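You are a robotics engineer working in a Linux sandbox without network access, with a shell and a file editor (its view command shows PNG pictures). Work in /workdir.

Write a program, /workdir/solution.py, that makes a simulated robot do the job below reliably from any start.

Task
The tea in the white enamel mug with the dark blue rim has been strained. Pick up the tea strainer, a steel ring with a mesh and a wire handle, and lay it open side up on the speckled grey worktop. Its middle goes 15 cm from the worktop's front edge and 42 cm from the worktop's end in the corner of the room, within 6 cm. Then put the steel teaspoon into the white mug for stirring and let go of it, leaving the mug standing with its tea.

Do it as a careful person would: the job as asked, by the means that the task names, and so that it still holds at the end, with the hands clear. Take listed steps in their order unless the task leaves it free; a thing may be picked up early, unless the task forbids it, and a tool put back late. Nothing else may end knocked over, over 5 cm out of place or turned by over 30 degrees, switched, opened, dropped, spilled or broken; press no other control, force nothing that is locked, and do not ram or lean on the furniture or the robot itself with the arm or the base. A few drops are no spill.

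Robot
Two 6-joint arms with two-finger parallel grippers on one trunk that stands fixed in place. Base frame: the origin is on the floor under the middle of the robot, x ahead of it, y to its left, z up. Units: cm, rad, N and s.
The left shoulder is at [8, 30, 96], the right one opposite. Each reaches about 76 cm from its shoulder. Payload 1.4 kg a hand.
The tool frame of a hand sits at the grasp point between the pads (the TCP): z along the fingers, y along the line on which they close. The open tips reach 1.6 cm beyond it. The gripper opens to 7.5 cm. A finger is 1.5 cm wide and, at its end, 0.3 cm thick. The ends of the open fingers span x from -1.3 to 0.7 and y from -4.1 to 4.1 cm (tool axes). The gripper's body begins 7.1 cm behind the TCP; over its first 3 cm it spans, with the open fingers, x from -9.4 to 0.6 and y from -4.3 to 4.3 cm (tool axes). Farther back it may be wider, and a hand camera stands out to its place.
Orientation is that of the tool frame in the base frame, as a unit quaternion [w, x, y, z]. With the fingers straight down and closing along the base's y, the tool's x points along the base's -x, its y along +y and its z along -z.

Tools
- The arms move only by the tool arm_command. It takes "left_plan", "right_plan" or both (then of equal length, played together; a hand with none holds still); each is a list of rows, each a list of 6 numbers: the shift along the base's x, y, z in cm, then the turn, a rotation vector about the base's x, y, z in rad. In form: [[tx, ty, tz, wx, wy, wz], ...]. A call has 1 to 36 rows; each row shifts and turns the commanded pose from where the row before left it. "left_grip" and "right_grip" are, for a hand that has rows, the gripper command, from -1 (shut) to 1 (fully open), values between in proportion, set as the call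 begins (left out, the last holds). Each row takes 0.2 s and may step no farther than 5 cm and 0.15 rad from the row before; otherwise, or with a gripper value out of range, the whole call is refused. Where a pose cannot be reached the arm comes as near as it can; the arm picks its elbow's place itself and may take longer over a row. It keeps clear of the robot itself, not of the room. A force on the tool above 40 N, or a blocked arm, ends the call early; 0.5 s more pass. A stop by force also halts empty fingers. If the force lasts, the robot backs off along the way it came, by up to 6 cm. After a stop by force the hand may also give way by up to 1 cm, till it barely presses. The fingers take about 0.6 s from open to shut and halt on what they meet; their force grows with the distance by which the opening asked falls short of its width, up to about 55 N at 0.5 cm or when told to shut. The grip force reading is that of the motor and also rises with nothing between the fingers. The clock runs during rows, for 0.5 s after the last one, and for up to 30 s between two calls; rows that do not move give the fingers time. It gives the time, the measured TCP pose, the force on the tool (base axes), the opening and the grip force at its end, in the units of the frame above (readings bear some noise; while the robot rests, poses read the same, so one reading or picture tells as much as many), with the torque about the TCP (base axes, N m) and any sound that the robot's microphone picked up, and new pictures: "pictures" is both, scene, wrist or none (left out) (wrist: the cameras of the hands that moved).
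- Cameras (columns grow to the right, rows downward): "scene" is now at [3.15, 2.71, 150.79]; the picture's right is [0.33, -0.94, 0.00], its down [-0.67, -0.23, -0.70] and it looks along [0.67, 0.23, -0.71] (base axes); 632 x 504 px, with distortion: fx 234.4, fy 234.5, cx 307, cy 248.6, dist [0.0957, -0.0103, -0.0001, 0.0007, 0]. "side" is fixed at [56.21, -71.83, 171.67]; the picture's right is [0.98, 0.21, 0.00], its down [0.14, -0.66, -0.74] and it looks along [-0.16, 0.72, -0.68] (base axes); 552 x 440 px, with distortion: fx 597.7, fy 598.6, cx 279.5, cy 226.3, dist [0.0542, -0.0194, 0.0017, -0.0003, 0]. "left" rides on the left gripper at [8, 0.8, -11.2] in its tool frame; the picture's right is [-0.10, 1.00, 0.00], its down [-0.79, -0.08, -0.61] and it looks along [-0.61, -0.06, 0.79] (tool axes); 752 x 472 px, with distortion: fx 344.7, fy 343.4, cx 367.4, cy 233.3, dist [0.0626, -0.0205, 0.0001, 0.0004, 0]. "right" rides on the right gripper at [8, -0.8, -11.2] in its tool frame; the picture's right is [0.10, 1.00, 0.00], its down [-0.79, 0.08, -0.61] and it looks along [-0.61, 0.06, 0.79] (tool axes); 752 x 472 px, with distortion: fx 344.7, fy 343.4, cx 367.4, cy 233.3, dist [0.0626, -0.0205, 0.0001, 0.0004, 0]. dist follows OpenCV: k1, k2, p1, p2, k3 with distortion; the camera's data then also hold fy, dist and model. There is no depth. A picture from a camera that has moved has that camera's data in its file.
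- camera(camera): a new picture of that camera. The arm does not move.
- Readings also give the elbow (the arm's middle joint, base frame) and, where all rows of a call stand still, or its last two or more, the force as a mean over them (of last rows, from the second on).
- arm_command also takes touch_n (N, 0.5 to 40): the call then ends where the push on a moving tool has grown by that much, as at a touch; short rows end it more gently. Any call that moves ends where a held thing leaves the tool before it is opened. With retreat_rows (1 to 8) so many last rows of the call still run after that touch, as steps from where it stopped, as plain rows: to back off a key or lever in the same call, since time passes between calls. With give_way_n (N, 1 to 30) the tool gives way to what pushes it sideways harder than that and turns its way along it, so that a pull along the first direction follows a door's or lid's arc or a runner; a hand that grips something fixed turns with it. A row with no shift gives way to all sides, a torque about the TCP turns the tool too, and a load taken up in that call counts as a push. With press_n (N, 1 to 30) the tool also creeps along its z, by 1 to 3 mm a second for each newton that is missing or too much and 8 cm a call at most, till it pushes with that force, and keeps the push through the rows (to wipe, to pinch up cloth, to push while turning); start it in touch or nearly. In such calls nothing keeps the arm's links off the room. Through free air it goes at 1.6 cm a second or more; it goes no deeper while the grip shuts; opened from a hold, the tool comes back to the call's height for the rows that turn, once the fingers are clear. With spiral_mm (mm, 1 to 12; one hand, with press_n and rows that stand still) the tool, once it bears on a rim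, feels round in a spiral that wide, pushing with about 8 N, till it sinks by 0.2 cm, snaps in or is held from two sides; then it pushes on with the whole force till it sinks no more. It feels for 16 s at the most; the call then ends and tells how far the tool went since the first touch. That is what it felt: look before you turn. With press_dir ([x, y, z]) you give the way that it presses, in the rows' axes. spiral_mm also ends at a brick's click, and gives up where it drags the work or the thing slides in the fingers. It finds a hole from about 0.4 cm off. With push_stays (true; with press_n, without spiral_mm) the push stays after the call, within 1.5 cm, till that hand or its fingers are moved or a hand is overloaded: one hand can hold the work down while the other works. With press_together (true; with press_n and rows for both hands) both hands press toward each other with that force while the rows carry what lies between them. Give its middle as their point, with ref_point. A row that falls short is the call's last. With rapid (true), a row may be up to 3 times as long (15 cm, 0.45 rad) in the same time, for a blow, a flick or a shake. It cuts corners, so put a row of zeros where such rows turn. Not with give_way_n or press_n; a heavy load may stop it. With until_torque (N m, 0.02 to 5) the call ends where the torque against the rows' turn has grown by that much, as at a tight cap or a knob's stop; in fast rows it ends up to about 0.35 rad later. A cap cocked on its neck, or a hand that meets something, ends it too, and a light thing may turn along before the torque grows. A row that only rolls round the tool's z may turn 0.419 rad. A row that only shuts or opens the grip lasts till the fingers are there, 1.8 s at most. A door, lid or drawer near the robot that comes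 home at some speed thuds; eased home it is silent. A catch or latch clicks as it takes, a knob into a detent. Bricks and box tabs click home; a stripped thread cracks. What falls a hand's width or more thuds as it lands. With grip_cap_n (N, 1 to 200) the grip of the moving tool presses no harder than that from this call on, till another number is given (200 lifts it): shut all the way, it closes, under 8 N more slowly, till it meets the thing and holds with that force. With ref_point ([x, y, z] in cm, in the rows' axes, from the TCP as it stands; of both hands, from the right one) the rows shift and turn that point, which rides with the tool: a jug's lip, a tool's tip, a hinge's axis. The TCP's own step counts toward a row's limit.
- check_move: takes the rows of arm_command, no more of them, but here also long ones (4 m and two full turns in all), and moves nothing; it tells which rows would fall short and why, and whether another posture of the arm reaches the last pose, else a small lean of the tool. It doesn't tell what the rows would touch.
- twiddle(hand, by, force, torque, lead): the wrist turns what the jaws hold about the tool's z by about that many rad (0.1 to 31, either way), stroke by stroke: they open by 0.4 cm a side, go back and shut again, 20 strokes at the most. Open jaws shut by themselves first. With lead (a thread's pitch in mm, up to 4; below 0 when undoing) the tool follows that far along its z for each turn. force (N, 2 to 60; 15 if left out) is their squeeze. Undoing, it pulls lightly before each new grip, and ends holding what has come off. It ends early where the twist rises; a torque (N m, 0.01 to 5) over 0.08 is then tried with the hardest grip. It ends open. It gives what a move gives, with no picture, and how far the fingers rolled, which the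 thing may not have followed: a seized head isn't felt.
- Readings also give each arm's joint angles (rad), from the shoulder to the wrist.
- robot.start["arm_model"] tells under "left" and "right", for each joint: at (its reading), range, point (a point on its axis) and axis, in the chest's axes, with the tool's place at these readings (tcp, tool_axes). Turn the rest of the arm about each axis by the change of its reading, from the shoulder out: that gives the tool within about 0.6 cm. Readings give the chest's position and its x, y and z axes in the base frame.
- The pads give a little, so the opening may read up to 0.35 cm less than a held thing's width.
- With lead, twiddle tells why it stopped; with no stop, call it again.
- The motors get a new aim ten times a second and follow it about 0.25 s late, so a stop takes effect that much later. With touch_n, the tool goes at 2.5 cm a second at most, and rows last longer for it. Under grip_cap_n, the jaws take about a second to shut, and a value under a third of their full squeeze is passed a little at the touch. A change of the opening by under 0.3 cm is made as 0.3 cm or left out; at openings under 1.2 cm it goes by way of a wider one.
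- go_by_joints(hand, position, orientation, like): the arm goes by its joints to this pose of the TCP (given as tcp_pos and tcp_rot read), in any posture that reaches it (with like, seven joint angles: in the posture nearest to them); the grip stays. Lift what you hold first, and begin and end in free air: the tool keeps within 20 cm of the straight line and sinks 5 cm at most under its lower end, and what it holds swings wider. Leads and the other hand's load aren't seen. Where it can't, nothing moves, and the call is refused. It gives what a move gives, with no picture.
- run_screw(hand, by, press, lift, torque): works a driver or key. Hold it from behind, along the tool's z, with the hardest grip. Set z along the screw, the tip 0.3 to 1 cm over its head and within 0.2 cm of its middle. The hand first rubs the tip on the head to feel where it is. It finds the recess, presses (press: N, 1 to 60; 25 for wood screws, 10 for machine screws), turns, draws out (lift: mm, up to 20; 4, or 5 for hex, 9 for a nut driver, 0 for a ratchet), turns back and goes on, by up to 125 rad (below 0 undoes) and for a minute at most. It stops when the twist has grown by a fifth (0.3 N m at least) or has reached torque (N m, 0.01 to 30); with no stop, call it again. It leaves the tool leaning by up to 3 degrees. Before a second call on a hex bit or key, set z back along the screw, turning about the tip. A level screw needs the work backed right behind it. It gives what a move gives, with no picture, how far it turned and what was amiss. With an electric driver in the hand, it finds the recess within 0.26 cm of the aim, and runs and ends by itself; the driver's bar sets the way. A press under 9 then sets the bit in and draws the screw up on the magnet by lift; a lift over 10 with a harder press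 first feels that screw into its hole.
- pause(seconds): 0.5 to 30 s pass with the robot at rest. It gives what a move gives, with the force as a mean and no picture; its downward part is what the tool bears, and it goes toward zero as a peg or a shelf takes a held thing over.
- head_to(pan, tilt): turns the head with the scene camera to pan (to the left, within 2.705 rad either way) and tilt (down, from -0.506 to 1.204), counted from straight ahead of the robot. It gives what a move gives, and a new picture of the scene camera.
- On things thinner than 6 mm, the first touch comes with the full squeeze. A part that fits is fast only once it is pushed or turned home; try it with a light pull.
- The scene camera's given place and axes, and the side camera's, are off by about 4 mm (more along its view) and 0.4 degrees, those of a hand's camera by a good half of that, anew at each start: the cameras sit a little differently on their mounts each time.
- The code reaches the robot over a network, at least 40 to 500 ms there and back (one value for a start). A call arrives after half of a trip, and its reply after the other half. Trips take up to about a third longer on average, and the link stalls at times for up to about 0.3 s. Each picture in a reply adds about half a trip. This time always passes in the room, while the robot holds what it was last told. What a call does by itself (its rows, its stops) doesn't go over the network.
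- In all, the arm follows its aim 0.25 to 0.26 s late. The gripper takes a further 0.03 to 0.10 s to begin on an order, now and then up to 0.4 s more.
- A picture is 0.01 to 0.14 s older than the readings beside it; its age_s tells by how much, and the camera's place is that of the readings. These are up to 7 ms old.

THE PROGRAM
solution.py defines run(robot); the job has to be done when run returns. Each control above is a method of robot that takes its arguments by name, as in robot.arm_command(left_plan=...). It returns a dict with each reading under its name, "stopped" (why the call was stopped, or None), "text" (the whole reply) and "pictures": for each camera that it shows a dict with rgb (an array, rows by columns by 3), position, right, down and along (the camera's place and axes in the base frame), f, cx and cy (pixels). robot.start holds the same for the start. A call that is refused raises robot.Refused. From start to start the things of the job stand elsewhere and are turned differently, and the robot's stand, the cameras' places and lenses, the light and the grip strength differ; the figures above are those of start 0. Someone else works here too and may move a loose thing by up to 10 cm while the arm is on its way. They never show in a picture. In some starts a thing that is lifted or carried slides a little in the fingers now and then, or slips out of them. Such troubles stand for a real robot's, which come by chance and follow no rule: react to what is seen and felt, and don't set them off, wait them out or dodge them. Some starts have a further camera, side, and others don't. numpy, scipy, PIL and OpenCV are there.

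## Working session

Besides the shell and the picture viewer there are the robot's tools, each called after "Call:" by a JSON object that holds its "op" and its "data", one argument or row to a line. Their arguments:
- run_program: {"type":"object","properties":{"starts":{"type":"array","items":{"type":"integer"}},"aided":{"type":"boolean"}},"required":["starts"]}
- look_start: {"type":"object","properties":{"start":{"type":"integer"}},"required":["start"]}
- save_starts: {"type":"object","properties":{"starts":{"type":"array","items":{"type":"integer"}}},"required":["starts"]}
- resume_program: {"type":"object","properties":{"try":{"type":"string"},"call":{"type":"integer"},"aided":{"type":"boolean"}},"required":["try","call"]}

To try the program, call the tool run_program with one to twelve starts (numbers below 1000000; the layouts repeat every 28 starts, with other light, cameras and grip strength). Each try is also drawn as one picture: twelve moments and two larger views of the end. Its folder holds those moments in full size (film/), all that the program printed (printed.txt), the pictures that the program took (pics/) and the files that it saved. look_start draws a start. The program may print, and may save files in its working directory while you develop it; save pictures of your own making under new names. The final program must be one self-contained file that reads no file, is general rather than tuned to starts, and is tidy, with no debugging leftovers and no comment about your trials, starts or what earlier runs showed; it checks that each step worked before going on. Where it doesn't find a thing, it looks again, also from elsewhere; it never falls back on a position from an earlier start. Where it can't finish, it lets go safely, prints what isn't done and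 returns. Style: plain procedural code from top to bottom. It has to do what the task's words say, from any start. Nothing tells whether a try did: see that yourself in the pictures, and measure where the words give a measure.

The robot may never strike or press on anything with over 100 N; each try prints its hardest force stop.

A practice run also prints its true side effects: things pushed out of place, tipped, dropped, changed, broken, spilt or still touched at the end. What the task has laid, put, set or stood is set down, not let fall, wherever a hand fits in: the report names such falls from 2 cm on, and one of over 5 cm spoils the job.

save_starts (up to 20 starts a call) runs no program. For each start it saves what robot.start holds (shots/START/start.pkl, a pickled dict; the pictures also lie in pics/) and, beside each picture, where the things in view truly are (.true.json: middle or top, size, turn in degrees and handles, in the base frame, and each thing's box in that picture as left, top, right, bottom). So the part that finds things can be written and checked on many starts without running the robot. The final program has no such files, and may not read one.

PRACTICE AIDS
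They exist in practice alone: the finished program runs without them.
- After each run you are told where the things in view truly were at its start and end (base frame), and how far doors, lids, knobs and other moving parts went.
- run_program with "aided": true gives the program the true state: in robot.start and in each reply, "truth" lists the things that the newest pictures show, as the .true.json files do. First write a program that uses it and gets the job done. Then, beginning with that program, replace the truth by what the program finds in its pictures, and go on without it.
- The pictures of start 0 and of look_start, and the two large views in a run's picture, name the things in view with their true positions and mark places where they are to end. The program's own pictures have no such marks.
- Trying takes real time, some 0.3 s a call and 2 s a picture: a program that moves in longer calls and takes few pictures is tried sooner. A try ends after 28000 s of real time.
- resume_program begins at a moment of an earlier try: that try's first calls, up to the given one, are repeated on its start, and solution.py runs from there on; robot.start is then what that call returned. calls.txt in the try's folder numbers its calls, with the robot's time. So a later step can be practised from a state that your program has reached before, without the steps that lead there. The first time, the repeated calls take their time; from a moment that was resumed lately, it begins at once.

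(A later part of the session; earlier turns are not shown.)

```bash
cd /workdir && cat > summ.py <<'E'
import pickle,json,glob,os,sys
import numpy as np
for s in sorted(int(x) for x in os.listdir('shots')):
    d=pickle.load(open(f'shots/{s}/start.pkl','rb'))
    T={}
    for f in glob.glob(f'shots/{s}/pics/*.true.json'):
        for t in json.load(open(f))['things']: T[t['name']]=t
    print('==',s,list(d['pictures']),'L',d['left_tcp_pos'],'R',d['right_tcp_pos'],'head',d['head pan, tilt'],'chest',d['chest position'], d['pictures']['scene']['rgb'].shape,d['pictures']['scene']['f'],d['pictures']['left']['f'])
    for n in ['store unit worktop','tea strainer','teaspoon','enamel mug','mug']:
        t=T.get(n)
        if t: print('   ',n,t.get('centre',t.get('top')),t['size'],t['yaw'],t.get('tilt'),t.get('foot_top_z'),t.get('handles'))
    print('    others',[n for n in T if n not in ['store unit worktop','tea strainer','teaspoon','enamel mug','mug'] and 'kettle' not in n and 'drawer' not in n])
E
python3 summ.py
```

```text
== 0 ['scene', 'right', 'left', 'side'] L [30.57, 30.16, 103.31] R [23.69, -46.33, 103.47] head [0.337, 0.789] chest [0.02, -0.0, 96.0] (504, 632, 3) 234.4 344.7
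    store unit worktop [63.4, -8.0, 91.0] [139.2, 59.6] -90.0 None None None
    tea strainer [44.7, 0.1, 100.7] [18.4, 6.5, 4.7] -90.0 8 [97.0, 104.4] [[44.7, 4.0, 99.2]]
    teaspoon [58.8, -13.9, 91.7] [14.0, 2.9, 1.4] -7.0 0 [91.0, 92.4] [[56.9, -13.7, 91.7]]
    enamel mug [45.0, -1.7, 95.0] [11.8, 8.6, 8.0] -80.0 0 [91.0, 99.0] [[45.9, -7.2, 96.1]]
    mug [51.1, 29.0, 95.7] [11.6, 7.8, 9.5] -90.0 0 [91.0, 100.5] [[51.1, 23.6, 96.5]]
    others ['marker pen', 'folded cleaning cloth', 'batch card', 'labelled sachet']
== 1 ['scene', 'right', 'left', 'side'] L [39.83, 30.3, 88.57] R [39.36, -30.06, 88.48] head [0.337, 0.873] chest [-0.0, 0.0, 95.99] (504, 632, 3) 277.1 344.7
    store unit worktop [78.4, -3.0, 91.0] [139.2, 59.6] -90.0 None None None
    tea strainer [51.2, 10.8, 100.7] [18.4, 6.5, 4.7] -90.0 8 [97.1, 104.4] [[51.2, 14.6, 99.2]]
    teaspoon [56.6, -4.4, 91.7] [14.0, 2.9, 1.4] 14.0 0 [91.0, 92.4] [[54.7, -4.9, 91.7]]
    enamel mug [51.5, 9.0, 95.0] [11.8, 8.6, 8.0] -80.0 0 [91.0, 99.0] [[52.4, 3.5, 96.1]]
    mug [57.5, 39.7, 95.7] [11.6, 7.8, 9.5] -90.0 0 [91.0, 100.5] [[57.5, 34.3, 96.5]]
    others ['folded cleaning cloth', 'marker pen', 'batch card', 'labelled sachet']
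== 2 ['scene', 'right', 'left', 'side'] L [30.58, 29.99, 88.43] R [30.31, -30.23, 88.39] head [-0.175, 0.956] chest [-0.01, -0.01, 96.0] (504, 632, 3) 290.5 344.7
    store unit worktop [68.4, -8.0, 91.0] [139.2, 59.6] -90.0 None None None
    tea strainer [44.7, 5.8, 100.7] [18.4, 6.5, 4.7] -90.0 8 [97.0, 104.4] [[44.7, 9.7, 99.2]]
    teaspoon [59.4, -8.2, 91.7] [14.0, 2.9, 1.4] -107.0 0 [91.0, 92.4] [[59.9, -6.3, 91.7]]
    enamel mug [45.0, 4.0, 95.0] [11.8, 8.6, 8.0] -80.0 0 [91.0, 99.0] [[45.9, -1.5, 96.1]]
    mug [51.0, 34.7, 95.7] [11.6, 7.8, 9.5] -90.0 0 [91.0, 100.5] [[51.0, 29.3, 96.5]]
    others ['folded cleaning cloth', 'marker pen', 'labelled sachet', 'batch card']
== 3 ['scene', 'right', 'left', 'side'] L [30.65, 30.03, 103.22] R [23.84, -46.14, 103.45] head [0.091, 0.979] chest [0.0, -0.0, 95.99] (504, 632, 3) 264.8 344.7
    store unit worktop [63.4, -8.0, 91.0] [139.2, 59.6] -90.0 None None None
    tea strainer [44.7, 3.3, 100.7] [18.4, 6.5, 4.7] -90.0 8 [97.0, 104.4] [[44.7, 7.2, 99.2]]
    teaspoon [48.6, -10.3, 91.7] [14.0, 2.9, 1.4] 18.0 0 [91.0, 92.4] [[46.8, -10.9, 91.7]]
    enamel mug [45.0, 1.5, 95.0] [11.8, 8.6, 8.0] -80.0 0 [91.0, 99.0] [[45.9, -4.0, 96.1]]
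    mug [51.1, 32.3, 95.7] [11.6, 7.8, 9.5] -90.0 0 [91.0, 100.5] [[51.1, 26.9, 96.5]]
    others ['marker pen', 'folded cleaning cloth', 'batch card', 'labelled sachet']
== 4 ['scene', 'right', 'left', 'side'] L [30.82, 29.78, 88.44] R [30.7, -29.8, 88.46] head [0.094, 0.894] chest [0.01, 0.0, 96.01] (504, 632, 3) 232.4 344.7
    store unit worktop [68.4, -8.0, 91.0] [139.2, 59.6] -90.0 None None None
    tea strainer [49.7, 8.4, 100.7] [18.4, 6.5, 4.7] -90.0 8 [97.0, 104.4] [[49.7, 12.3, 99.2]]
    teaspoon [55.1, -7.9, 91.7] [14.0, 2.9, 1.4] 51.0 0 [91.0, 92.4] [[53.9, -9.4, 91.7]]
    enamel mug [50.0, 6.6, 95.0] [11.8, 8.6, 8.0] -80.0 0 [91.0, 99.0] [[50.9, 1.1, 96.1]]
    mug [56.1, 37.3, 95.7] [11.6, 7.8, 9.5] -90.0 0 [91.0, 100.5] [[56.1, 31.9, 96.5]]
    others ['folded cleaning cloth', 'marker pen', 'labelled sachet', 'batch card']
== 5 ['scene', 'right', 'left', 'side'] L [30.6, 30.0, 88.47] R [30.58, -30.21, 88.44] head [-0.061, 0.798] chest [-0.02, -0.01, 95.99] (504, 632, 3) 223.6 344.7
    store unit worktop [68.4, -3.0, 91.0] [139.2, 59.6] -90.0 None None None
    tea strainer [49.7, 2.4, 100.7] [18.4, 6.5, 4.7] -90.0 8 [97.1, 104.4] [[49.7, 6.2, 99.2]]
    teaspoon [55.7, -12.9, 91.7] [14.0, 2.9, 1.4] -163.0 0 [91.0, 92.4] [[57.6, -12.3, 91.7]]
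    enamel mug [50.0, 0.6, 95.0] [11.8, 8.6, 8.0] -80.0 0 [91.0, 99.0] [[50.9, -4.9, 96.1]]
    mug [56.1, 31.3, 95.7] [11.6, 7.8, 9.5] -90.0 0 [91.0, 100.5] [[56.1, 25.9, 96.5]]
    others ['folded cleaning cloth', 'marker pen', 'batch card', 'labelled sachet']
== 6 ['scene', 'right', 'left', 'side'] L [30.53, 30.23, 103.32] R [23.79, -46.08, 103.38] head [0.122, 0.976] chest [-0.0, 0.01, 96.0] (504, 632, 3) 289.6 344.7
    store unit worktop [63.4, -8.0, 91.0] [139.2, 59.6] -90.0 None None None
    tea strainer [42.3, 5.8, 100.7] [18.4, 6.5, 4.7] -90.0 8 [97.1, 104.4] [[42.3, 9.6, 99.2]]
    teaspoon [43.4, -12.4, 91.7] [14.0, 2.9, 1.4] -38.0 0 [91.0, 92.4] [[41.9, -11.2, 91.7]]
    enamel mug [42.6, 4.0, 95.0] [11.8, 8.6, 8.0] -80.0 0 [91.0, 99.0] [[43.5, -1.5, 96.1]]
    mug [48.6, 34.7, 95.7] [11.6, 7.8, 9.5] -90.0 0 [91.0, 100.5] [[48.6, 29.3, 96.5]]
    others ['marker pen', 'batch card', 'folded cleaning cloth', 'labelled sachet']
== 7 ['scene', 'right', 'left', 'side'] L [30.61, 30.1, 88.49] R [30.61, -29.79, 88.42] head [0.349, 1.021] chest [-0.02, 0.02, 96.01] (504, 632, 3) 247.1 344.7
    store unit worktop [68.4, -3.0, 91.0] [139.2, 59.6] -90.0 None None None
    tea strainer [49.7, 7.3, 100.7] [18.4, 6.5, 4.7] -90.0 8 [97.0, 104.4] [[49.7, 11.2, 99.2]]
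    teaspoon [52.2, -6.9, 91.7] [14.0, 2.9, 1.4] 159.0 0 [91.0, 92.4] [[54.0, -7.6, 91.7]]
    enamel mug [50.0, 5.5, 95.0] [11.8, 8.6, 8.0] -80.0 0 [91.0, 99.0] [[50.9, 0.0, 96.1]]
    mug [56.1, 36.2, 95.7] [11.6, 7.8, 9.5] -90.0 0 [91.0, 100.5] [[56.1, 30.8, 96.5]]
    others ['folded cleaning cloth', 'marker pen', 'labelled sachet']
== 8 ['scene', 'right', 'left', 'side'] L [30.52, 30.0, 103.32] R [23.83, -46.17, 103.44] head [-0.161, 0.965] chest [0.0, -0.01, 95.99] (504, 632, 3) 312.7 344.7
    store unit worktop [63.4, -8.0, 91.0] [139.2, 59.6] -90.0 None None None
    tea strainer [42.1, 5.8, 100.7] [18.4, 6.5, 4.7] -90.0 8 [97.1, 104.4] [[42.1, 9.6, 99.2]]
    teaspoon [55.6, -12.5, 91.7] [14.0, 2.9, 1.4] -118.0 0 [91.0, 92.4] [[56.5, -10.8, 91.7]]
    enamel mug [42.4, 4.0, 95.0] [11.8, 8.6, 8.0] -80.0 0 [91.0, 99.0] [[43.3, -1.5, 96.1]]
    mug [48.5, 34.7, 95.7] [11.6, 7.8, 9.5] -90.0 0 [91.0, 100.5] [[48.5, 29.3, 96.5]]
    others ['marker pen', 'folded cleaning cloth', 'batch card', 'labelled sachet']
== 9 ['scene', 'right', 'left', 'side'] L [39.8, 29.95, 88.53] R [39.77, -30.01, 88.43] head [0.4, 0.688] chest [-0.02, -0.01, 95.99] (504, 632, 3) 228.6 344.7
    store unit worktop [78.4, -3.0, 91.0] [139.2, 59.6] -90.0 None None None
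    tea strainer [53.0, 10.8, 100.7] [18.4, 6.5, 4.7] -90.0 8 [97.0, 104.4] [[53.0, 14.7, 99.2]]
    teaspoon [63.4, -4.9, 91.7] [14.0, 2.9, 1.4] -15.0 0 [91.0, 92.4] [[61.5, -4.4, 91.7]]
    enamel mug [53.3, 9.0, 95.0] [11.8, 8.6, 8.0] -80.0 0 [91.0, 99.0] [[54.2, 3.5, 96.1]]
    mug [59.3, 39.7, 95.7] [11.6, 7.8, 9.5] -90.0 0 [91.0, 100.5] [[59.3, 34.3, 96.5]]
    others ['folded cleaning cloth', 'marker pen', 'batch card', 'labelled sachet']
== 10 ['scene', 'right', 'left', 'side'] L [30.24, 29.76, 88.77] R [30.58, -29.93, 88.44] head [0.271, 1.044] chest [-0.02, 0.0, 96.01] (504, 632, 3) 229.4 344.7
    store unit worktop [68.4, -3.0, 91.0] [139.2, 59.6] -90.0 None None None
    tea strainer [49.7, 6.9, 100.7] [18.4, 6.5, 4.7] -90.0 8 [97.0, 104.4] [[49.7, 10.8, 99.2]]
    teaspoon [48.9, -6.6, 91.7] [14.0, 2.9, 1.4] -159.0 0 [91.0, 92.4] [[50.7, -5.9, 91.7]]
    enamel mug [50.0, 5.1, 95.0] [11.8, 8.6, 8.0] -80.0 0 [91.0, 99.0] [[50.9, -0.4, 96.1]]
    mug [56.1, 35.8, 95.7] [11.6, 7.8, 9.5] -90.0 0 [91.0, 100.5] [[56.1, 30.4, 96.5]]
    others ['folded cleaning cloth', 'marker pen', 'batch card', 'labelled sachet']
== 11 ['scene', 'right', 'left', 'side'] L [30.61, 30.19, 88.49] R [30.6, -29.81, 88.45] head [-0.058, 0.934] chest [0.01, 0.01, 96.0] (504, 632, 3) 249.8 344.7
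    store unit worktop [68.4, -8.0, 91.0] [139.2, 59.6] -90.0 None None None
    tea strainer [49.7, 1.3, 100.7] [18.4, 6.5, 4.7] -90.0 8 [97.0, 104.4] [[49.7, 5.2, 99.2]]
    teaspoon [63.7, -13.6, 91.7] [14.0, 2.9, 1.4] -127.0 0 [91.0, 92.4] [[64.9, -12.0, 91.7]]
    enamel mug [50.0, -0.5, 95.0] [11.8, 8.6, 8.0] -80.0 0 [91.0, 99.0] [[50.9, -6.0, 96.1]]
    mug [56.1, 30.2, 95.7] [11.6, 7.8, 9.5] -90.0 0 [91.0, 100.5] [[56.1, 24.8, 96.5]]
    others ['folded cleaning cloth', 'marker pen', 'labelled sachet', 'batch card']
== 12 ['scene', 'right', 'left', 'side'] L [30.6, 30.16, 88.51] R [30.63, -30.24, 88.47] head [-0.054, 0.674] chest [0.0, -0.0, 95.99] (504, 632, 3) 274.1 344.7
    store unit worktop [68.4, -8.0, 91.0] [139.2, 59.6] -90.0 None None None
    tea strainer [49.7, -2.5, 100.7] [18.4, 6.5, 4.7] -90.0 8 [97.1, 104.4] [[49.7, 1.3, 99.2]]
    teaspoon [64.1, -11.5, 91.7] [14.0, 2.9, 1.4] 48.0 0 [91.0, 92.4] [[62.8, -12.9, 91.7]]
    enamel mug [50.0, -4.3, 95.0] [11.8, 8.6, 8.0] -80.0 0 [91.0, 99.0] [[50.9, -9.8, 96.1]]
    mug [56.1, 26.5, 95.7] [11.6, 7.8, 9.5] -90.0 0 [91.0, 100.5] [[56.1, 21.1, 96.5]]
    others ['folded cleaning cloth', 'marker pen', 'labelled sachet', 'batch card']
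== 13 ['scene', 'right', 'left', 'side'] L [30.62, 30.18, 103.24] R [23.83, -46.19, 103.44] head [-0.12, 0.929] chest [0.02, -0.0, 96.0] (504, 632, 3) 234.1 344.7
    store unit worktop [63.4, -8.0, 91.0] [139.2, 59.6] -90.0 None None None
    tea strainer [44.7, -1.9, 100.7] [18.4, 6.5, 4.7] -90.0 8 [97.0, 104.4] [[44.7, 2.0, 99.2]]
    teaspoon [49.6, -19.6, 91.7] [14.0, 2.9, 1.4] -177.0 0 [91.0, 92.4] [[51.5, -19.5, 91.7]]
    enamel mug [45.0, -3.7, 95.0] [11.8, 8.6, 8.0] -80.0 0 [91.0, 99.0] [[45.9, -9.2, 96.1]]
    mug [51.1, 27.0, 95.7] [11.6, 7.8, 9.5] -90.0 0 [91.0, 100.5] [[51.1, 21.6, 96.5]]
    others ['marker pen', 'folded cleaning cloth', 'batch card', 'labelled sachet']
== 14 ['scene', 'right', 'left', 'side'] L [39.64, 29.92, 88.52] R [39.54, -30.06, 88.41] head [-0.176, 0.88] chest [-0.0, 0.0, 96.0] (504, 632, 3) 244.6 344.7
    store unit worktop [83.4, -8.0, 91.0] [139.2, 59.6] -90.0 None None None
    tea strainer [58.1, 5.8, 100.7] [18.4, 6.5, 4.7] -90.0 8 [97.0, 104.4] [[58.1, 9.7, 99.2]]
    teaspoon [58.9, -16.2, 91.7] [14.0, 2.9, 1.4] 142.0 0 [91.0, 92.4] [[60.4, -17.4, 91.7]]
    enamel mug [58.4, 4.0, 95.0] [11.8, 8.6, 8.0] -80.0 0 [91.0, 99.0] [[59.3, -1.5, 96.1]]
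    mug [64.4, 34.7, 95.7] [11.6, 7.8, 9.5] -90.0 0 [91.0, 100.5] [[64.4, 29.3, 96.5]]
    others ['folded cleaning cloth', 'marker pen', 'labelled sachet', 'batch card']
== 15 ['scene', 'right', 'left', 'side'] L [30.6, 30.04, 103.26] R [23.74, -46.18, 103.4] head [0.171, 1.068] chest [0.02, 0.02, 96.01] (504, 632, 3) 254.6 344.7
    store unit worktop [63.4, -3.0, 91.0] [139.2, 59.6] -90.0 None None None
    tea strainer [41.6, 10.8, 100.7] [18.4, 6.5, 4.7] -90.0 8 [97.0, 104.4] [[41.6, 14.7, 99.2]]
    teaspoon [40.7, -9.1, 91.7] [14.0, 2.9, 1.4] 77.0 0 [91.0, 92.4] [[40.3, -11.0, 91.7]]
    enamel mug [41.9, 9.0, 95.0] [11.8, 8.6, 8.0] -80.0 0 [91.0, 99.0] [[42.8, 3.5, 96.1]]
    mug [47.9, 39.7, 95.7] [11.6, 7.8, 9.5] -90.0 0 [91.0, 100.5] [[47.9, 34.3, 96.5]]
    others ['marker pen', 'batch card', 'folded cleaning cloth', 'labelled sachet']
== 16 ['scene', 'right', 'left', 'side'] L [30.62, 30.22, 103.32] R [23.79, -46.2, 103.41] head [-0.253, 1.054] chest [0.0, -0.01, 96.01] (504, 632, 3) 262.3 344.7
    store unit worktop [63.4, -8.0, 91.0] [139.2, 59.6] -90.0 None None None
    tea strainer [48.6, 5.8, 100.7] [18.4, 6.5, 4.7] -90.0 8 [97.0, 104.4] [[48.6, 9.7, 99.2]]
    teaspoon [40.2, -16.3, 91.7] [14.0, 2.9, 1.4] 35.0 0 [91.0, 92.4] [[38.6, -17.4, 91.7]]
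    enamel mug [48.9, 4.0, 95.0] [11.8, 8.6, 8.0] -80.0 0 [91.0, 99.0] [[49.8, -1.5, 96.1]]
    mug [54.9, 34.7, 95.7] [11.6, 7.8, 9.5] -90.0 0 [91.0, 100.5] [[54.9, 29.3, 96.5]]
    others ['marker pen', 'folded cleaning cloth', 'batch card', 'labelled sachet']
== 17 ['scene', 'right', 'left', 'side'] L [39.38, 29.95, 89.18] R [39.77, -30.23, 88.47] head [-0.103, 0.648] chest [0.01, 0.02, 96.0] (504, 632, 3) 246.9 344.7
    store unit worktop [83.4, -8.0, 91.0] [139.2, 59.6] -90.0 None None None
    tea strainer [64.7, 2.1, 100.7] [18.4, 6.5, 4.7] -90.0 8 [97.1, 104.4] [[64.7, 5.9, 99.2]]
    teaspoon [62.6, -11.2, 91.7] [14.0, 2.9, 1.4] -172.0 0 [91.0, 92.4] [[64.5, -10.9, 91.7]]
    enamel mug [65.0, 0.3, 95.0] [11.8, 8.6, 8.0] -80.0 0 [91.0, 99.0] [[65.9, -5.2, 96.1]]
    mug [71.1, 31.1, 95.7] [11.6, 7.8, 9.5] -90.0 0 [91.0, 100.5] [[71.1, 25.7, 96.5]]
    others ['folded cleaning cloth', 'labelled sachet', 'batch card']
== 18 ['scene', 'right', 'left', 'side'] L [30.64, 30.26, 88.55] R [30.74, -30.2, 88.46] head [-0.087, 0.721] chest [-0.01, -0.0, 96.0] (504, 632, 3) 296.1 344.7
    store unit worktop [68.4, -3.0, 91.0] [139.2, 59.6] -90.0 None None None
    tea strainer [49.7, 1.3, 100.7] [18.4, 6.5, 4.7] -90.0 8 [97.0, 104.4] [[49.7, 5.2, 99.2]]
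    teaspoon [47.6, -14.0, 91.7] [14.0, 2.9, 1.4] -10.0 0 [91.0, 92.4] [[45.7, -13.7, 91.7]]
    enamel mug [50.0, -0.5, 95.0] [11.8, 8.6, 8.0] -80.0 0 [91.0, 99.0] [[50.9, -6.0, 96.1]]
    mug [56.1, 30.2, 95.7] [11.6, 7.8, 9.5] -90.0 0 [91.0, 100.5] [[56.1, 24.8, 96.5]]
    others ['folded cleaning cloth', 'marker pen', 'batch card', 'labelled sachet']
== 19 ['scene', 'right', 'left', 'side'] L [30.56, 29.79, 88.53] R [30.67, -30.27, 88.46] head [0.133, 1.021] chest [0.01, -0.0, 96.01] (504, 632, 3) 225.0 344.7
    store unit worktop [68.4, -3.0, 91.0] [139.2, 59.6] -90.0 None None None
    tea strainer [49.7, 1.6, 100.7] [18.4, 6.5, 4.7] -90.0 8 [97.1, 104.4] [[49.7, 5.4, 99.2]]
    teaspoon [62.3, -6.3, 91.7] [14.0, 2.9, 1.4] 55.0 0 [91.0, 92.4] [[61.2, -7.9, 91.7]]
    enamel mug [50.0, -0.2, 95.0] [11.8, 8.6, 8.0] -80.0 0 [91.0, 99.0] [[50.9, -5.7, 96.1]]
    mug [56.1, 30.5, 95.7] [11.6, 7.8, 9.5] -90.0 0 [91.0, 100.5] [[56.1, 25.1, 96.5]]
    others ['folded cleaning cloth', 'marker pen', 'labelled sachet']
== 20 ['scene', 'right', 'left', 'side'] L [30.28, 30.03, 88.96] R [30.71, -30.03, 88.46] head [-0.183, 0.756] chest [0.01, 0.02, 95.99] (504, 632, 3) 303.2 344.7
    store unit worktop [73.4, -8.0, 91.0] [139.2, 59.6] -90.0 None None None
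    tea strainer [48.6, 5.8, 100.7] [18.4, 6.5, 4.7] -90.0 8 [97.0, 104.4] [[48.6, 9.7, 99.2]]
    teaspoon [62.2, -11.8, 91.7] [14.0, 2.9, 1.4] 41.0 0 [91.0, 92.4] [[60.7, -13.1, 91.7]]
    enamel mug [48.9, 4.0, 95.0] [11.8, 8.6, 8.0] -80.0 0 [91.0, 99.0] [[49.8, -1.5, 96.1]]
    mug [54.9, 34.7, 95.7] [11.6, 7.8, 9.5] -90.0 0 [91.0, 100.5] [[54.9, 29.3, 96.5]]
    others ['folded cleaning cloth', 'marker pen', 'labelled sachet', 'batch card']
== 21 ['scene', 'right', 'left', 'side'] L [30.31, 29.79, 89.14] R [30.94, -30.26, 88.52] head [0.035, 0.628] chest [0.01, -0.0, 95.99] (504, 632, 3) 230.8 344.7
    store unit worktop [68.4, -8.0, 91.0] [139.2, 59.6] -90.0 None None None
    tea strainer [54.0, 5.8, 100.7] [18.4, 6.5, 4.7] -90.0 8 [97.1, 104.4] [[54.0, 9.6, 99.2]]
    teaspoon [55.8, -13.9, 91.7] [14.0, 2.9, 1.4] 97.0 0 [91.0, 92.4] [[56.1, -15.8, 91.7]]
    enamel mug [54.3, 4.0, 95.0] [11.8, 8.6, 8.0] -80.0 0 [91.0, 99.0] [[55.2, -1.5, 96.1]]
    mug [60.2, 34.5, 95.7] [11.6, 7.8, 9.5] -89.0 0 [91.0, 100.5] [[60.2, 29.2, 96.5]]
    others ['folded cleaning cloth', 'marker pen', 'labelled sachet', 'batch card']
== 22 ['scene', 'right', 'left', 'side'] L [39.68, 30.13, 88.45] R [39.75, -30.28, 88.43] head [-0.216, 0.801] chest [-0.0, 0.0, 96.0] (504, 632, 3) 276.4 344.7
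    store unit worktop [83.4, -8.0, 91.0] [139.2, 59.6] -90.0 None None None
    tea strainer [58.6, 5.8, 100.7] [18.4, 6.5, 4.7] -90.0 8 [97.0, 104.4] [[58.6, 9.7, 99.2]]
    teaspoon [54.8, -11.8, 91.7] [14.0, 2.9, 1.4] 92.0 0 [91.0, 92.4] [[54.9, -13.7, 91.7]]
    enamel mug [58.9, 4.0, 95.0] [11.8, 8.6, 8.0] -80.0 0 [91.0, 99.0] [[59.8, -1.5, 96.1]]
    mug [65.0, 34.7, 95.7] [11.6, 7.8, 9.5] -90.0 0 [91.0, 100.5] [[65.0, 29.3, 96.5]]
    others ['folded cleaning cloth', 'marker pen', 'labelled sachet', 'batch card']
== 23 ['scene', 'right', 'left', 'side'] L [39.92, 30.32, 88.5] R [39.57, -29.95, 88.42] head [0.202, 0.649] chest [0.01, 0.01, 96.01] (504, 632, 3) 288.0 344.7
    store unit worktop [83.4, -8.0, 91.0] [139.2, 59.6] -90.0 None None None
    tea strainer [56.9, 5.8, 100.7] [18.4, 6.5, 4.7] -90.0 8 [97.0, 104.4] [[56.9, 9.7, 99.2]]
    teaspoon [57.5, -13.0, 91.7] [14.0, 2.9, 1.4] 6.0 0 [91.0, 92.4] [[55.6, -13.2, 91.7]]
    enamel mug [57.2, 4.0, 95.0] [11.8, 8.6, 8.0] -80.0 0 [91.0, 99.0] [[58.1, -1.5, 96.1]]
    mug [63.3, 34.7, 95.7] [11.6, 7.8, 9.5] -90.0 0 [91.0, 100.5] [[63.3, 29.3, 96.5]]
    others ['folded cleaning cloth', 'marker pen', 'labelled sachet', 'batch card']
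== 24 ['scene', 'right', 'left', 'side'] L [39.64, 29.97, 88.62] R [39.78, -30.03, 88.56] head [-0.251, 0.63] chest [-0.01, 0.0, 96.0] (504, 632, 3) 237.5 344.7
    store unit worktop [83.4, -8.0, 91.0] [139.2, 59.6] -90.0 None None None
    tea strainer [58.7, 5.8, 100.7] [18.4, 6.5, 4.7] -90.0 8 [97.1, 104.4] [[58.7, 9.6, 99.2]]
    teaspoon [61.4, -14.1, 91.7] [14.0, 2.9, 1.4] 180.0 0 [91.0, 92.4] [[63.3, -14.1, 91.7]]
    enamel mug [59.0, 4.0, 95.0] [11.8, 8.6, 8.0] -80.0 0 [91.0, 99.0] [[59.9, -1.5, 96.1]]
    mug [65.0, 34.7, 95.7] [11.6, 7.8, 9.5] -90.0 0 [91.0, 100.5] [[65.0, 29.3, 96.5]]
    others ['folded cleaning cloth', 'marker pen', 'labelled sachet', 'batch card']
== 25 ['scene', 'right', 'left', 'side'] L [30.63, 29.86, 88.56] R [30.78, -30.22, 88.48] head [0.154, 0.852] chest [0.0, -0.01, 95.99] (504, 632, 3) 269.3 344.7
    store unit worktop [68.4, -3.0, 91.0] [139.2, 59.6] -90.0 None None None
    tea strainer [49.7, 3.7, 100.7] [18.4, 6.5, 4.7] -90.0 8 [97.0, 104.4] [[49.7, 7.6, 99.2]]
    teaspoon [54.6, -8.1, 91.7] [14.0, 2.9, 1.4] -178.0 0 [91.0, 92.4] [[56.5, -8.0, 91.7]]
    enamel mug [50.0, 1.9, 95.0] [11.8, 8.6, 8.0] -80.0 0 [91.0, 99.0] [[50.9, -3.6, 96.1]]
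    mug [56.1, 32.6, 95.7] [11.6, 7.8, 9.5] -90.0 0 [91.0, 100.5] [[56.1, 27.2, 96.5]]
    others ['folded cleaning cloth', 'marker pen', 'batch card', 'labelled sachet']
== 26 ['scene', 'right', 'left', 'side'] L [30.6, 30.03, 88.53] R [30.68, -30.24, 88.46] head [-0.093, 1.009] chest [-0.01, -0.03, 95.98] (504, 632, 3) 301.9 344.7
    store unit worktop [68.4, -8.0, 91.0] [139.2, 59.6] -90.0 None None None
    tea strainer [49.7, -1.5, 100.7] [18.4, 6.5, 4.7] -90.0 8 [97.0, 104.4] [[49.7, 2.4, 99.2]]
    teaspoon [63.9, -8.5, 91.7] [14.0, 2.9, 1.4] 137.0 0 [91.0, 92.4] [[65.3, -9.8, 91.7]]
    enamel mug [50.0, -3.3, 95.0] [11.8, 8.6, 8.0] -80.0 0 [91.0, 99.0] [[50.9, -8.8, 96.1]]
    mug [56.1, 27.4, 95.7] [11.6, 7.8, 9.5] -90.0 0 [91.0, 100.5] [[56.1, 22.0, 96.5]]
    others ['folded cleaning cloth', 'marker pen', 'labelled sachet']
== 27 ['scene', 'right', 'left', 'side'] L [30.69, 30.16, 88.49] R [30.59, -30.24, 88.45] head [0.267, 0.791] chest [-0.01, -0.01, 96.0] (504, 632, 3) 242.7 344.7
    store unit worktop [68.4, -8.0, 91.0] [139.2, 59.6] -90.0 None None None
    tea strainer [49.7, 10.7, 100.7] [18.4, 6.5, 4.7] -90.0 8 [97.0, 104.4] [[49.7, 14.6, 99.2]]
    teaspoon [58.8, -8.6, 91.7] [14.0, 2.9, 1.4] -4.0 0 [91.0, 92.4] [[56.9, -8.5, 91.7]]
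    enamel mug [50.0, 8.9, 95.0] [11.8, 8.6, 8.0] -80.0 0 [91.0, 99.0] [[50.9, 3.4, 96.1]]
    mug [56.1, 39.6, 95.7] [11.6, 7.8, 9.5] -90.0 0 [91.0, 100.5] [[56.1, 34.2, 96.5]]
    others ['folded cleaning cloth', 'marker pen', 'labelled sachet', 'batch card']
```

```bash
cd /workdir && mkdir -p v && cat > mont.py <<'E'
import pickle,sys,cv2,numpy as np
def load(s,c):
    return pickle.load(open(f'shots/{s}/start.pkl','rb'))['pictures'][c]['rgb'][:,:,::-1].copy()
if __name__=='__main__':
    c=sys.argv[1]; out=sys.argv[2]; ss=[int(x) for x in sys.argv[3:]]
    ims=[load(s,c) for s in ss]
    for im,s in zip(ims,ss): cv2.putText(im,str(s),(5,20),0,0.7,(0,0,255),2)
    n=3
    while len(ims)%n: ims.append(ims[0]*0)
    cv2.imwrite(out,np.vstack([np.hstack(ims[i:i+n]) for i in range(0,len(ims),n)]))
E
python3 mont.py scene v/a.png 0 1 2 3 4 5 6 7 8; python3 mont.py side v/b.png 0 1 2 3 4 5 6 7 8
```

```text
(no output)
```

View /workdir/v/a.png

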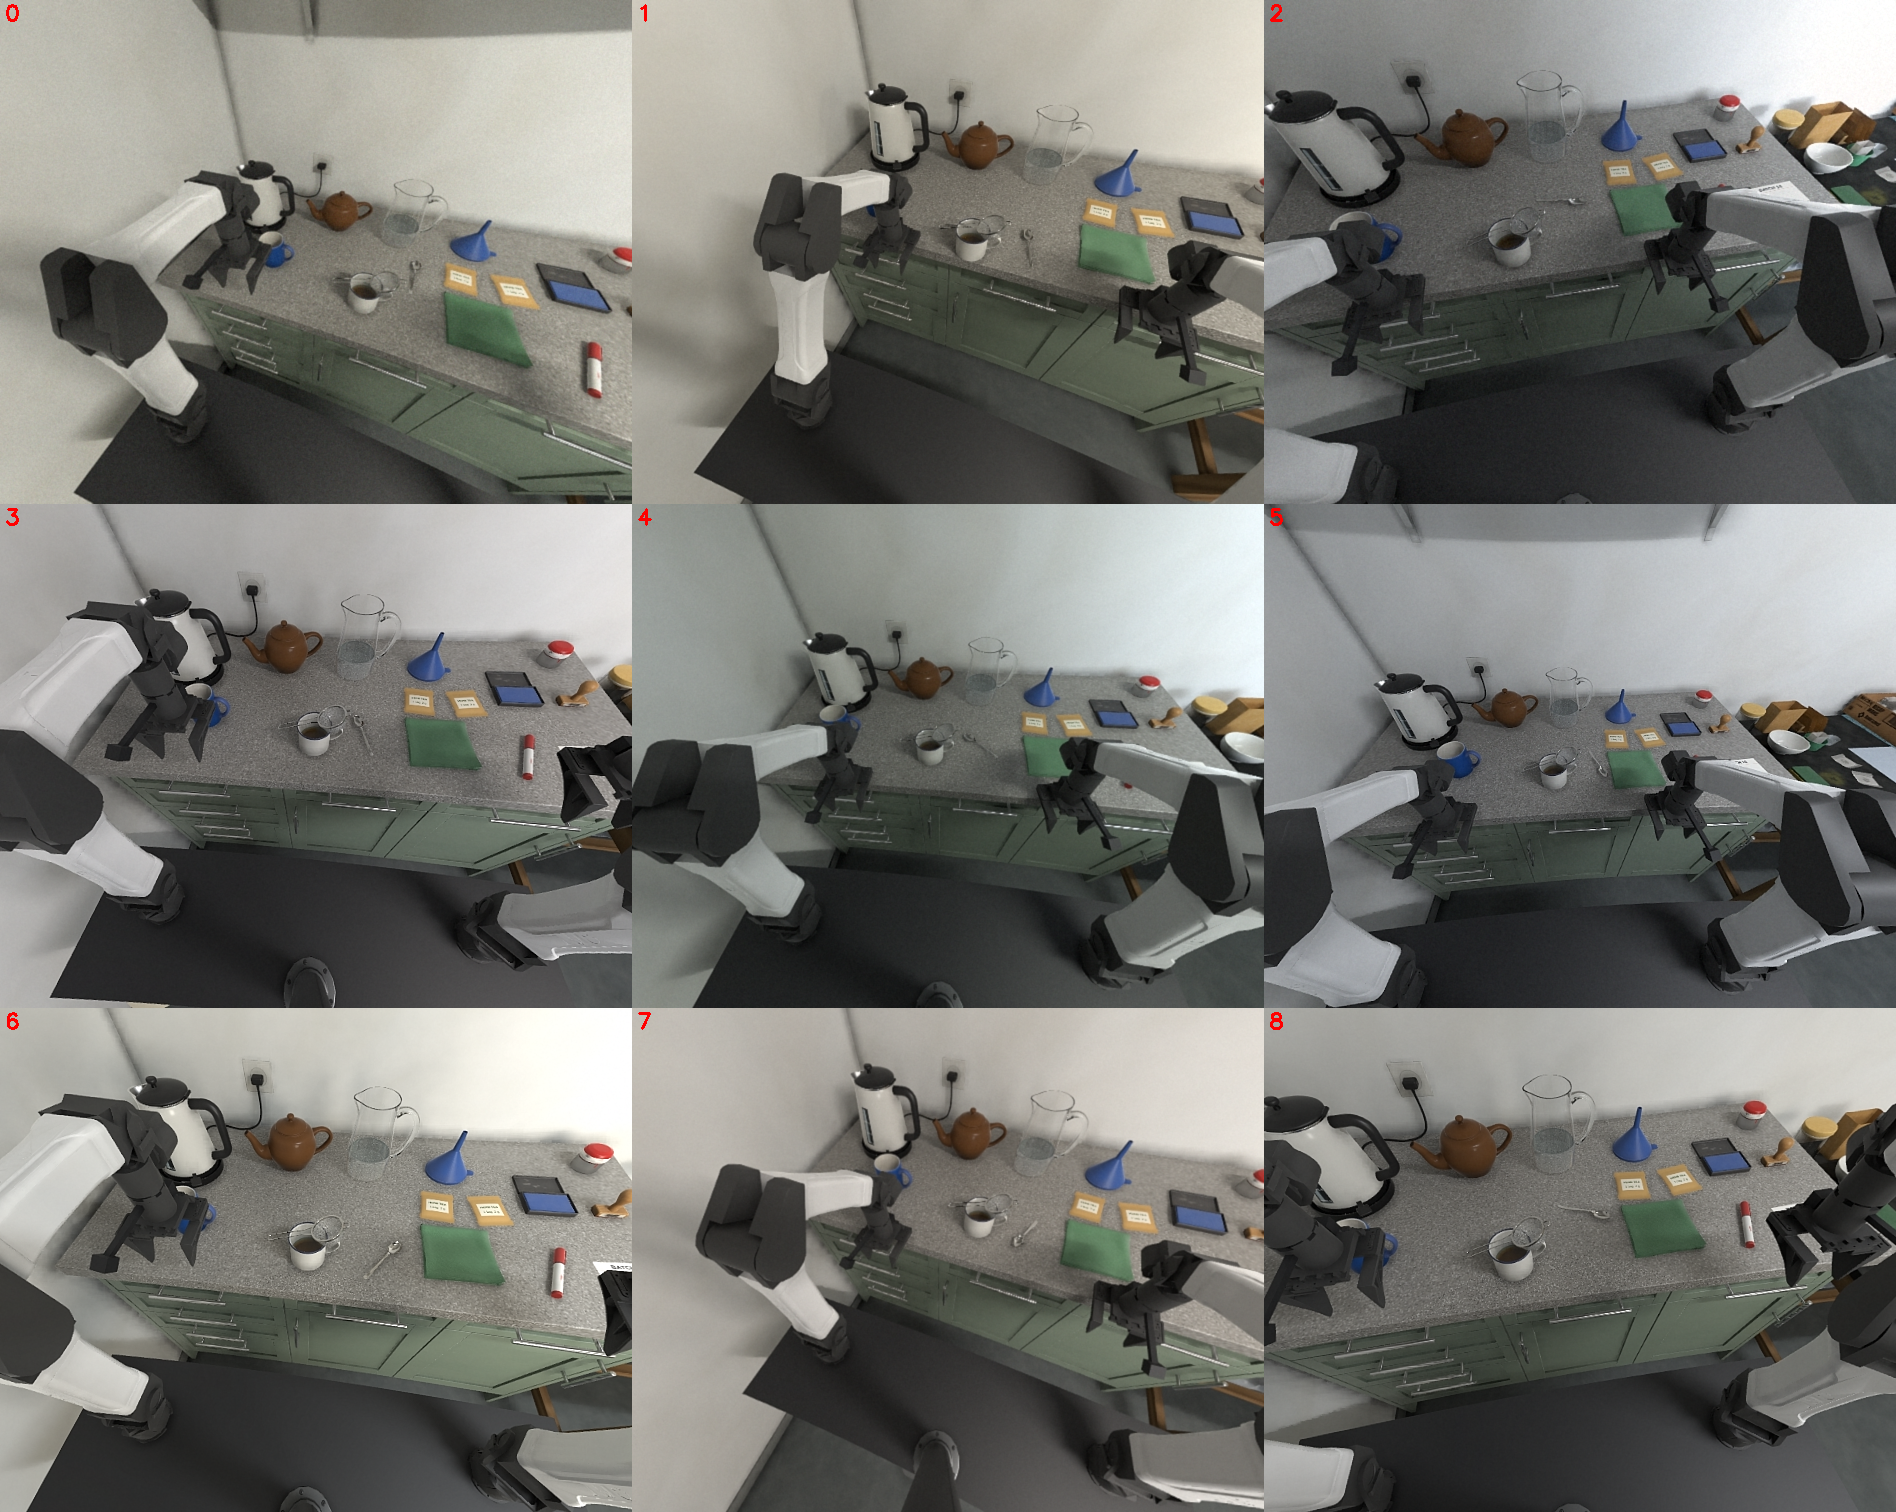

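View /workdir/v/b.png

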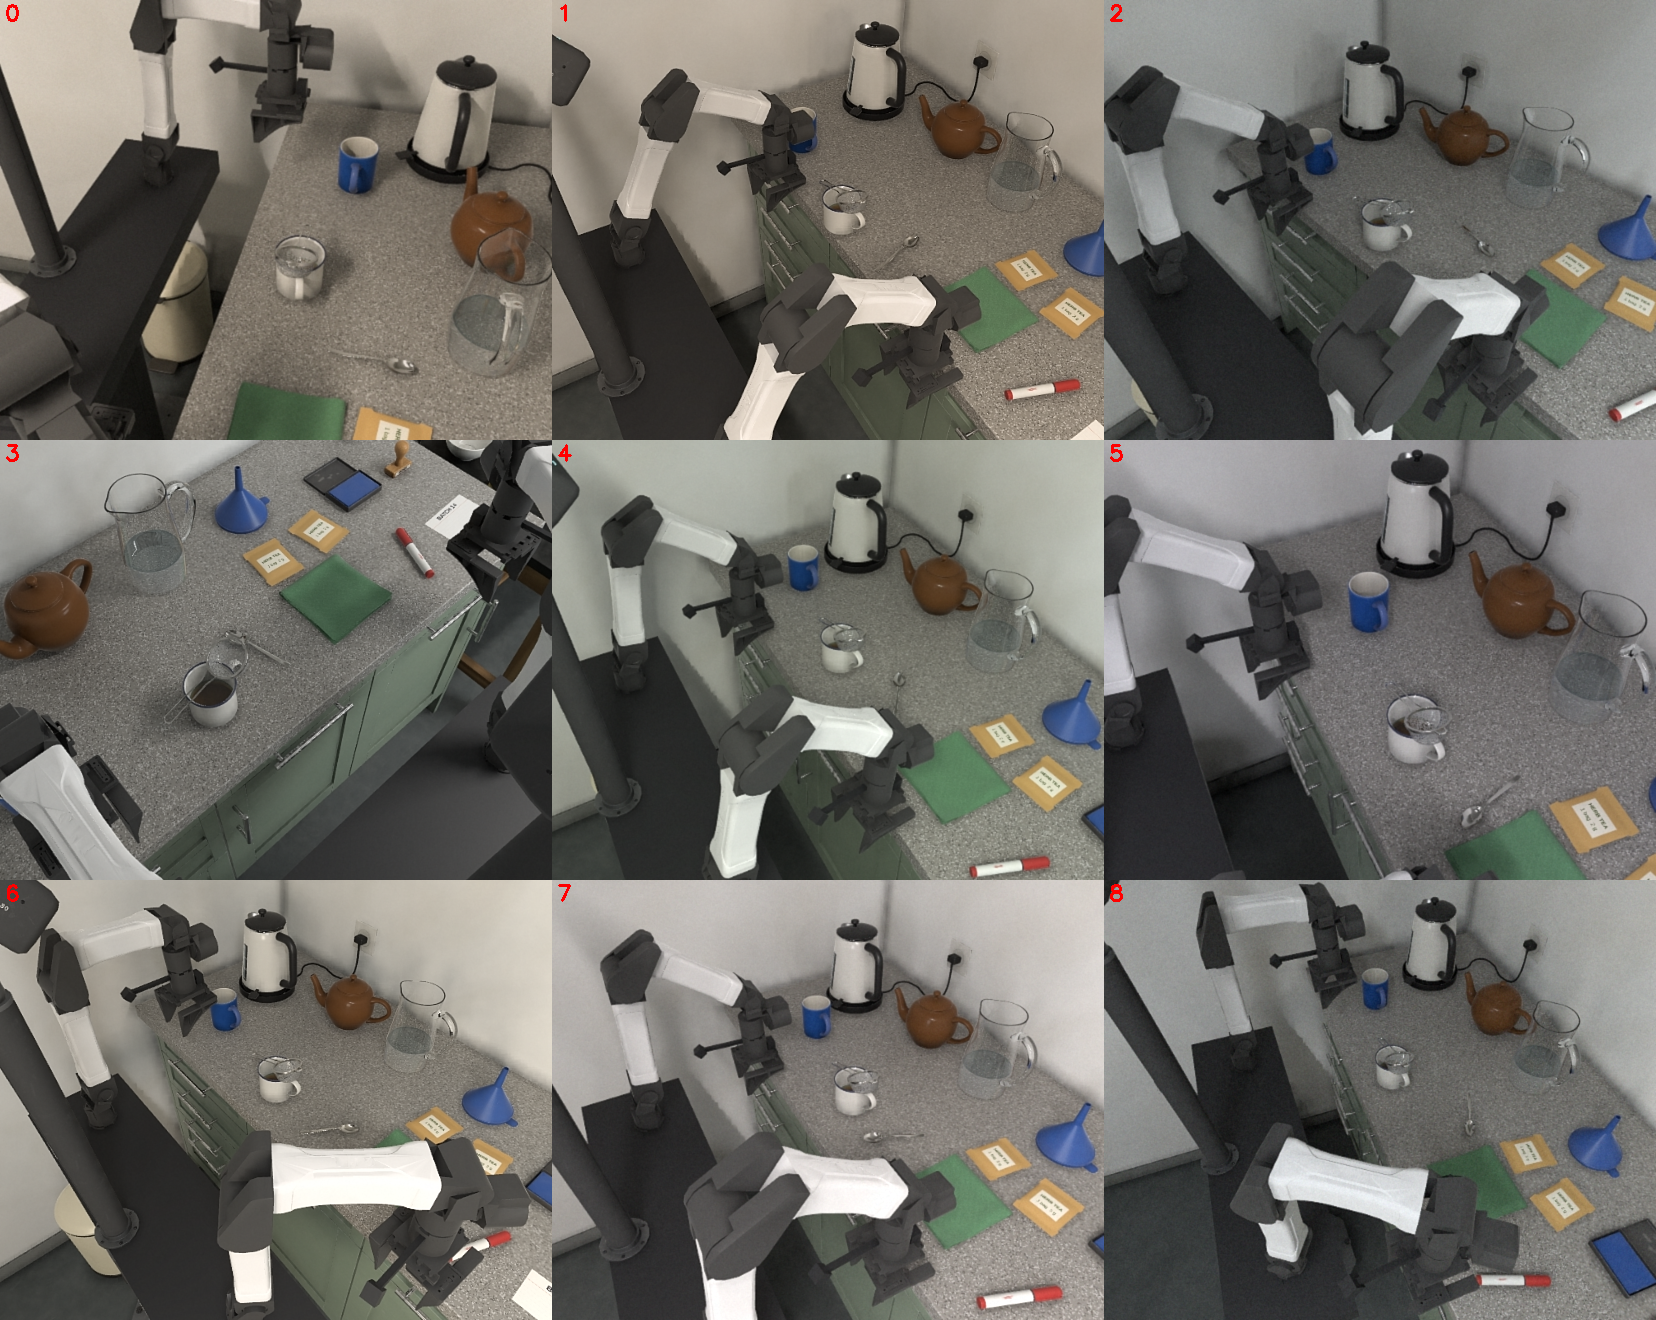

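```bash
cd /workdir && cat > crop.py <<'E'
import pickle,sys,cv2,numpy as np,json
def crop(s,c,name,half=50,sc=4):
    im=pickle.load(open(f'shots/{s}/start.pkl','rb'))['pictures'][c]['rgb'][:,:,::-1]
    T={t['name']:t for t in json.load(open(f'shots/{s}/pics/000_{c}.true.json'))['things']}
    b=T[name].get('box')
    if b is None: return np.zeros((2*half*sc,2*half*sc,3),np.uint8)
    x=(b[0]+b[2])/2;y=(b[1]+b[3])/2
    r=cv2.resize(cv2.getRectSubPix(np.ascontiguousarray(im),(2*half,2*half),(x,y)),None,fx=sc,fy=sc,interpolation=cv2.INTER_CUBIC)
    cv2.putText(r,str(s),(5,20),0,0.7,(0,0,255),2)
    return r
ims=[crop(s,'side','tea strainer',55,4) for s in [3,5,9,10,11,12,13,14,15,16,17,18]]
cv2.imwrite('v/a.png',np.vstack([np.hstack(ims[i:i+4]) for i in range(0,12,4)]))
E
python3 crop.py
```

```text
(no output)
```

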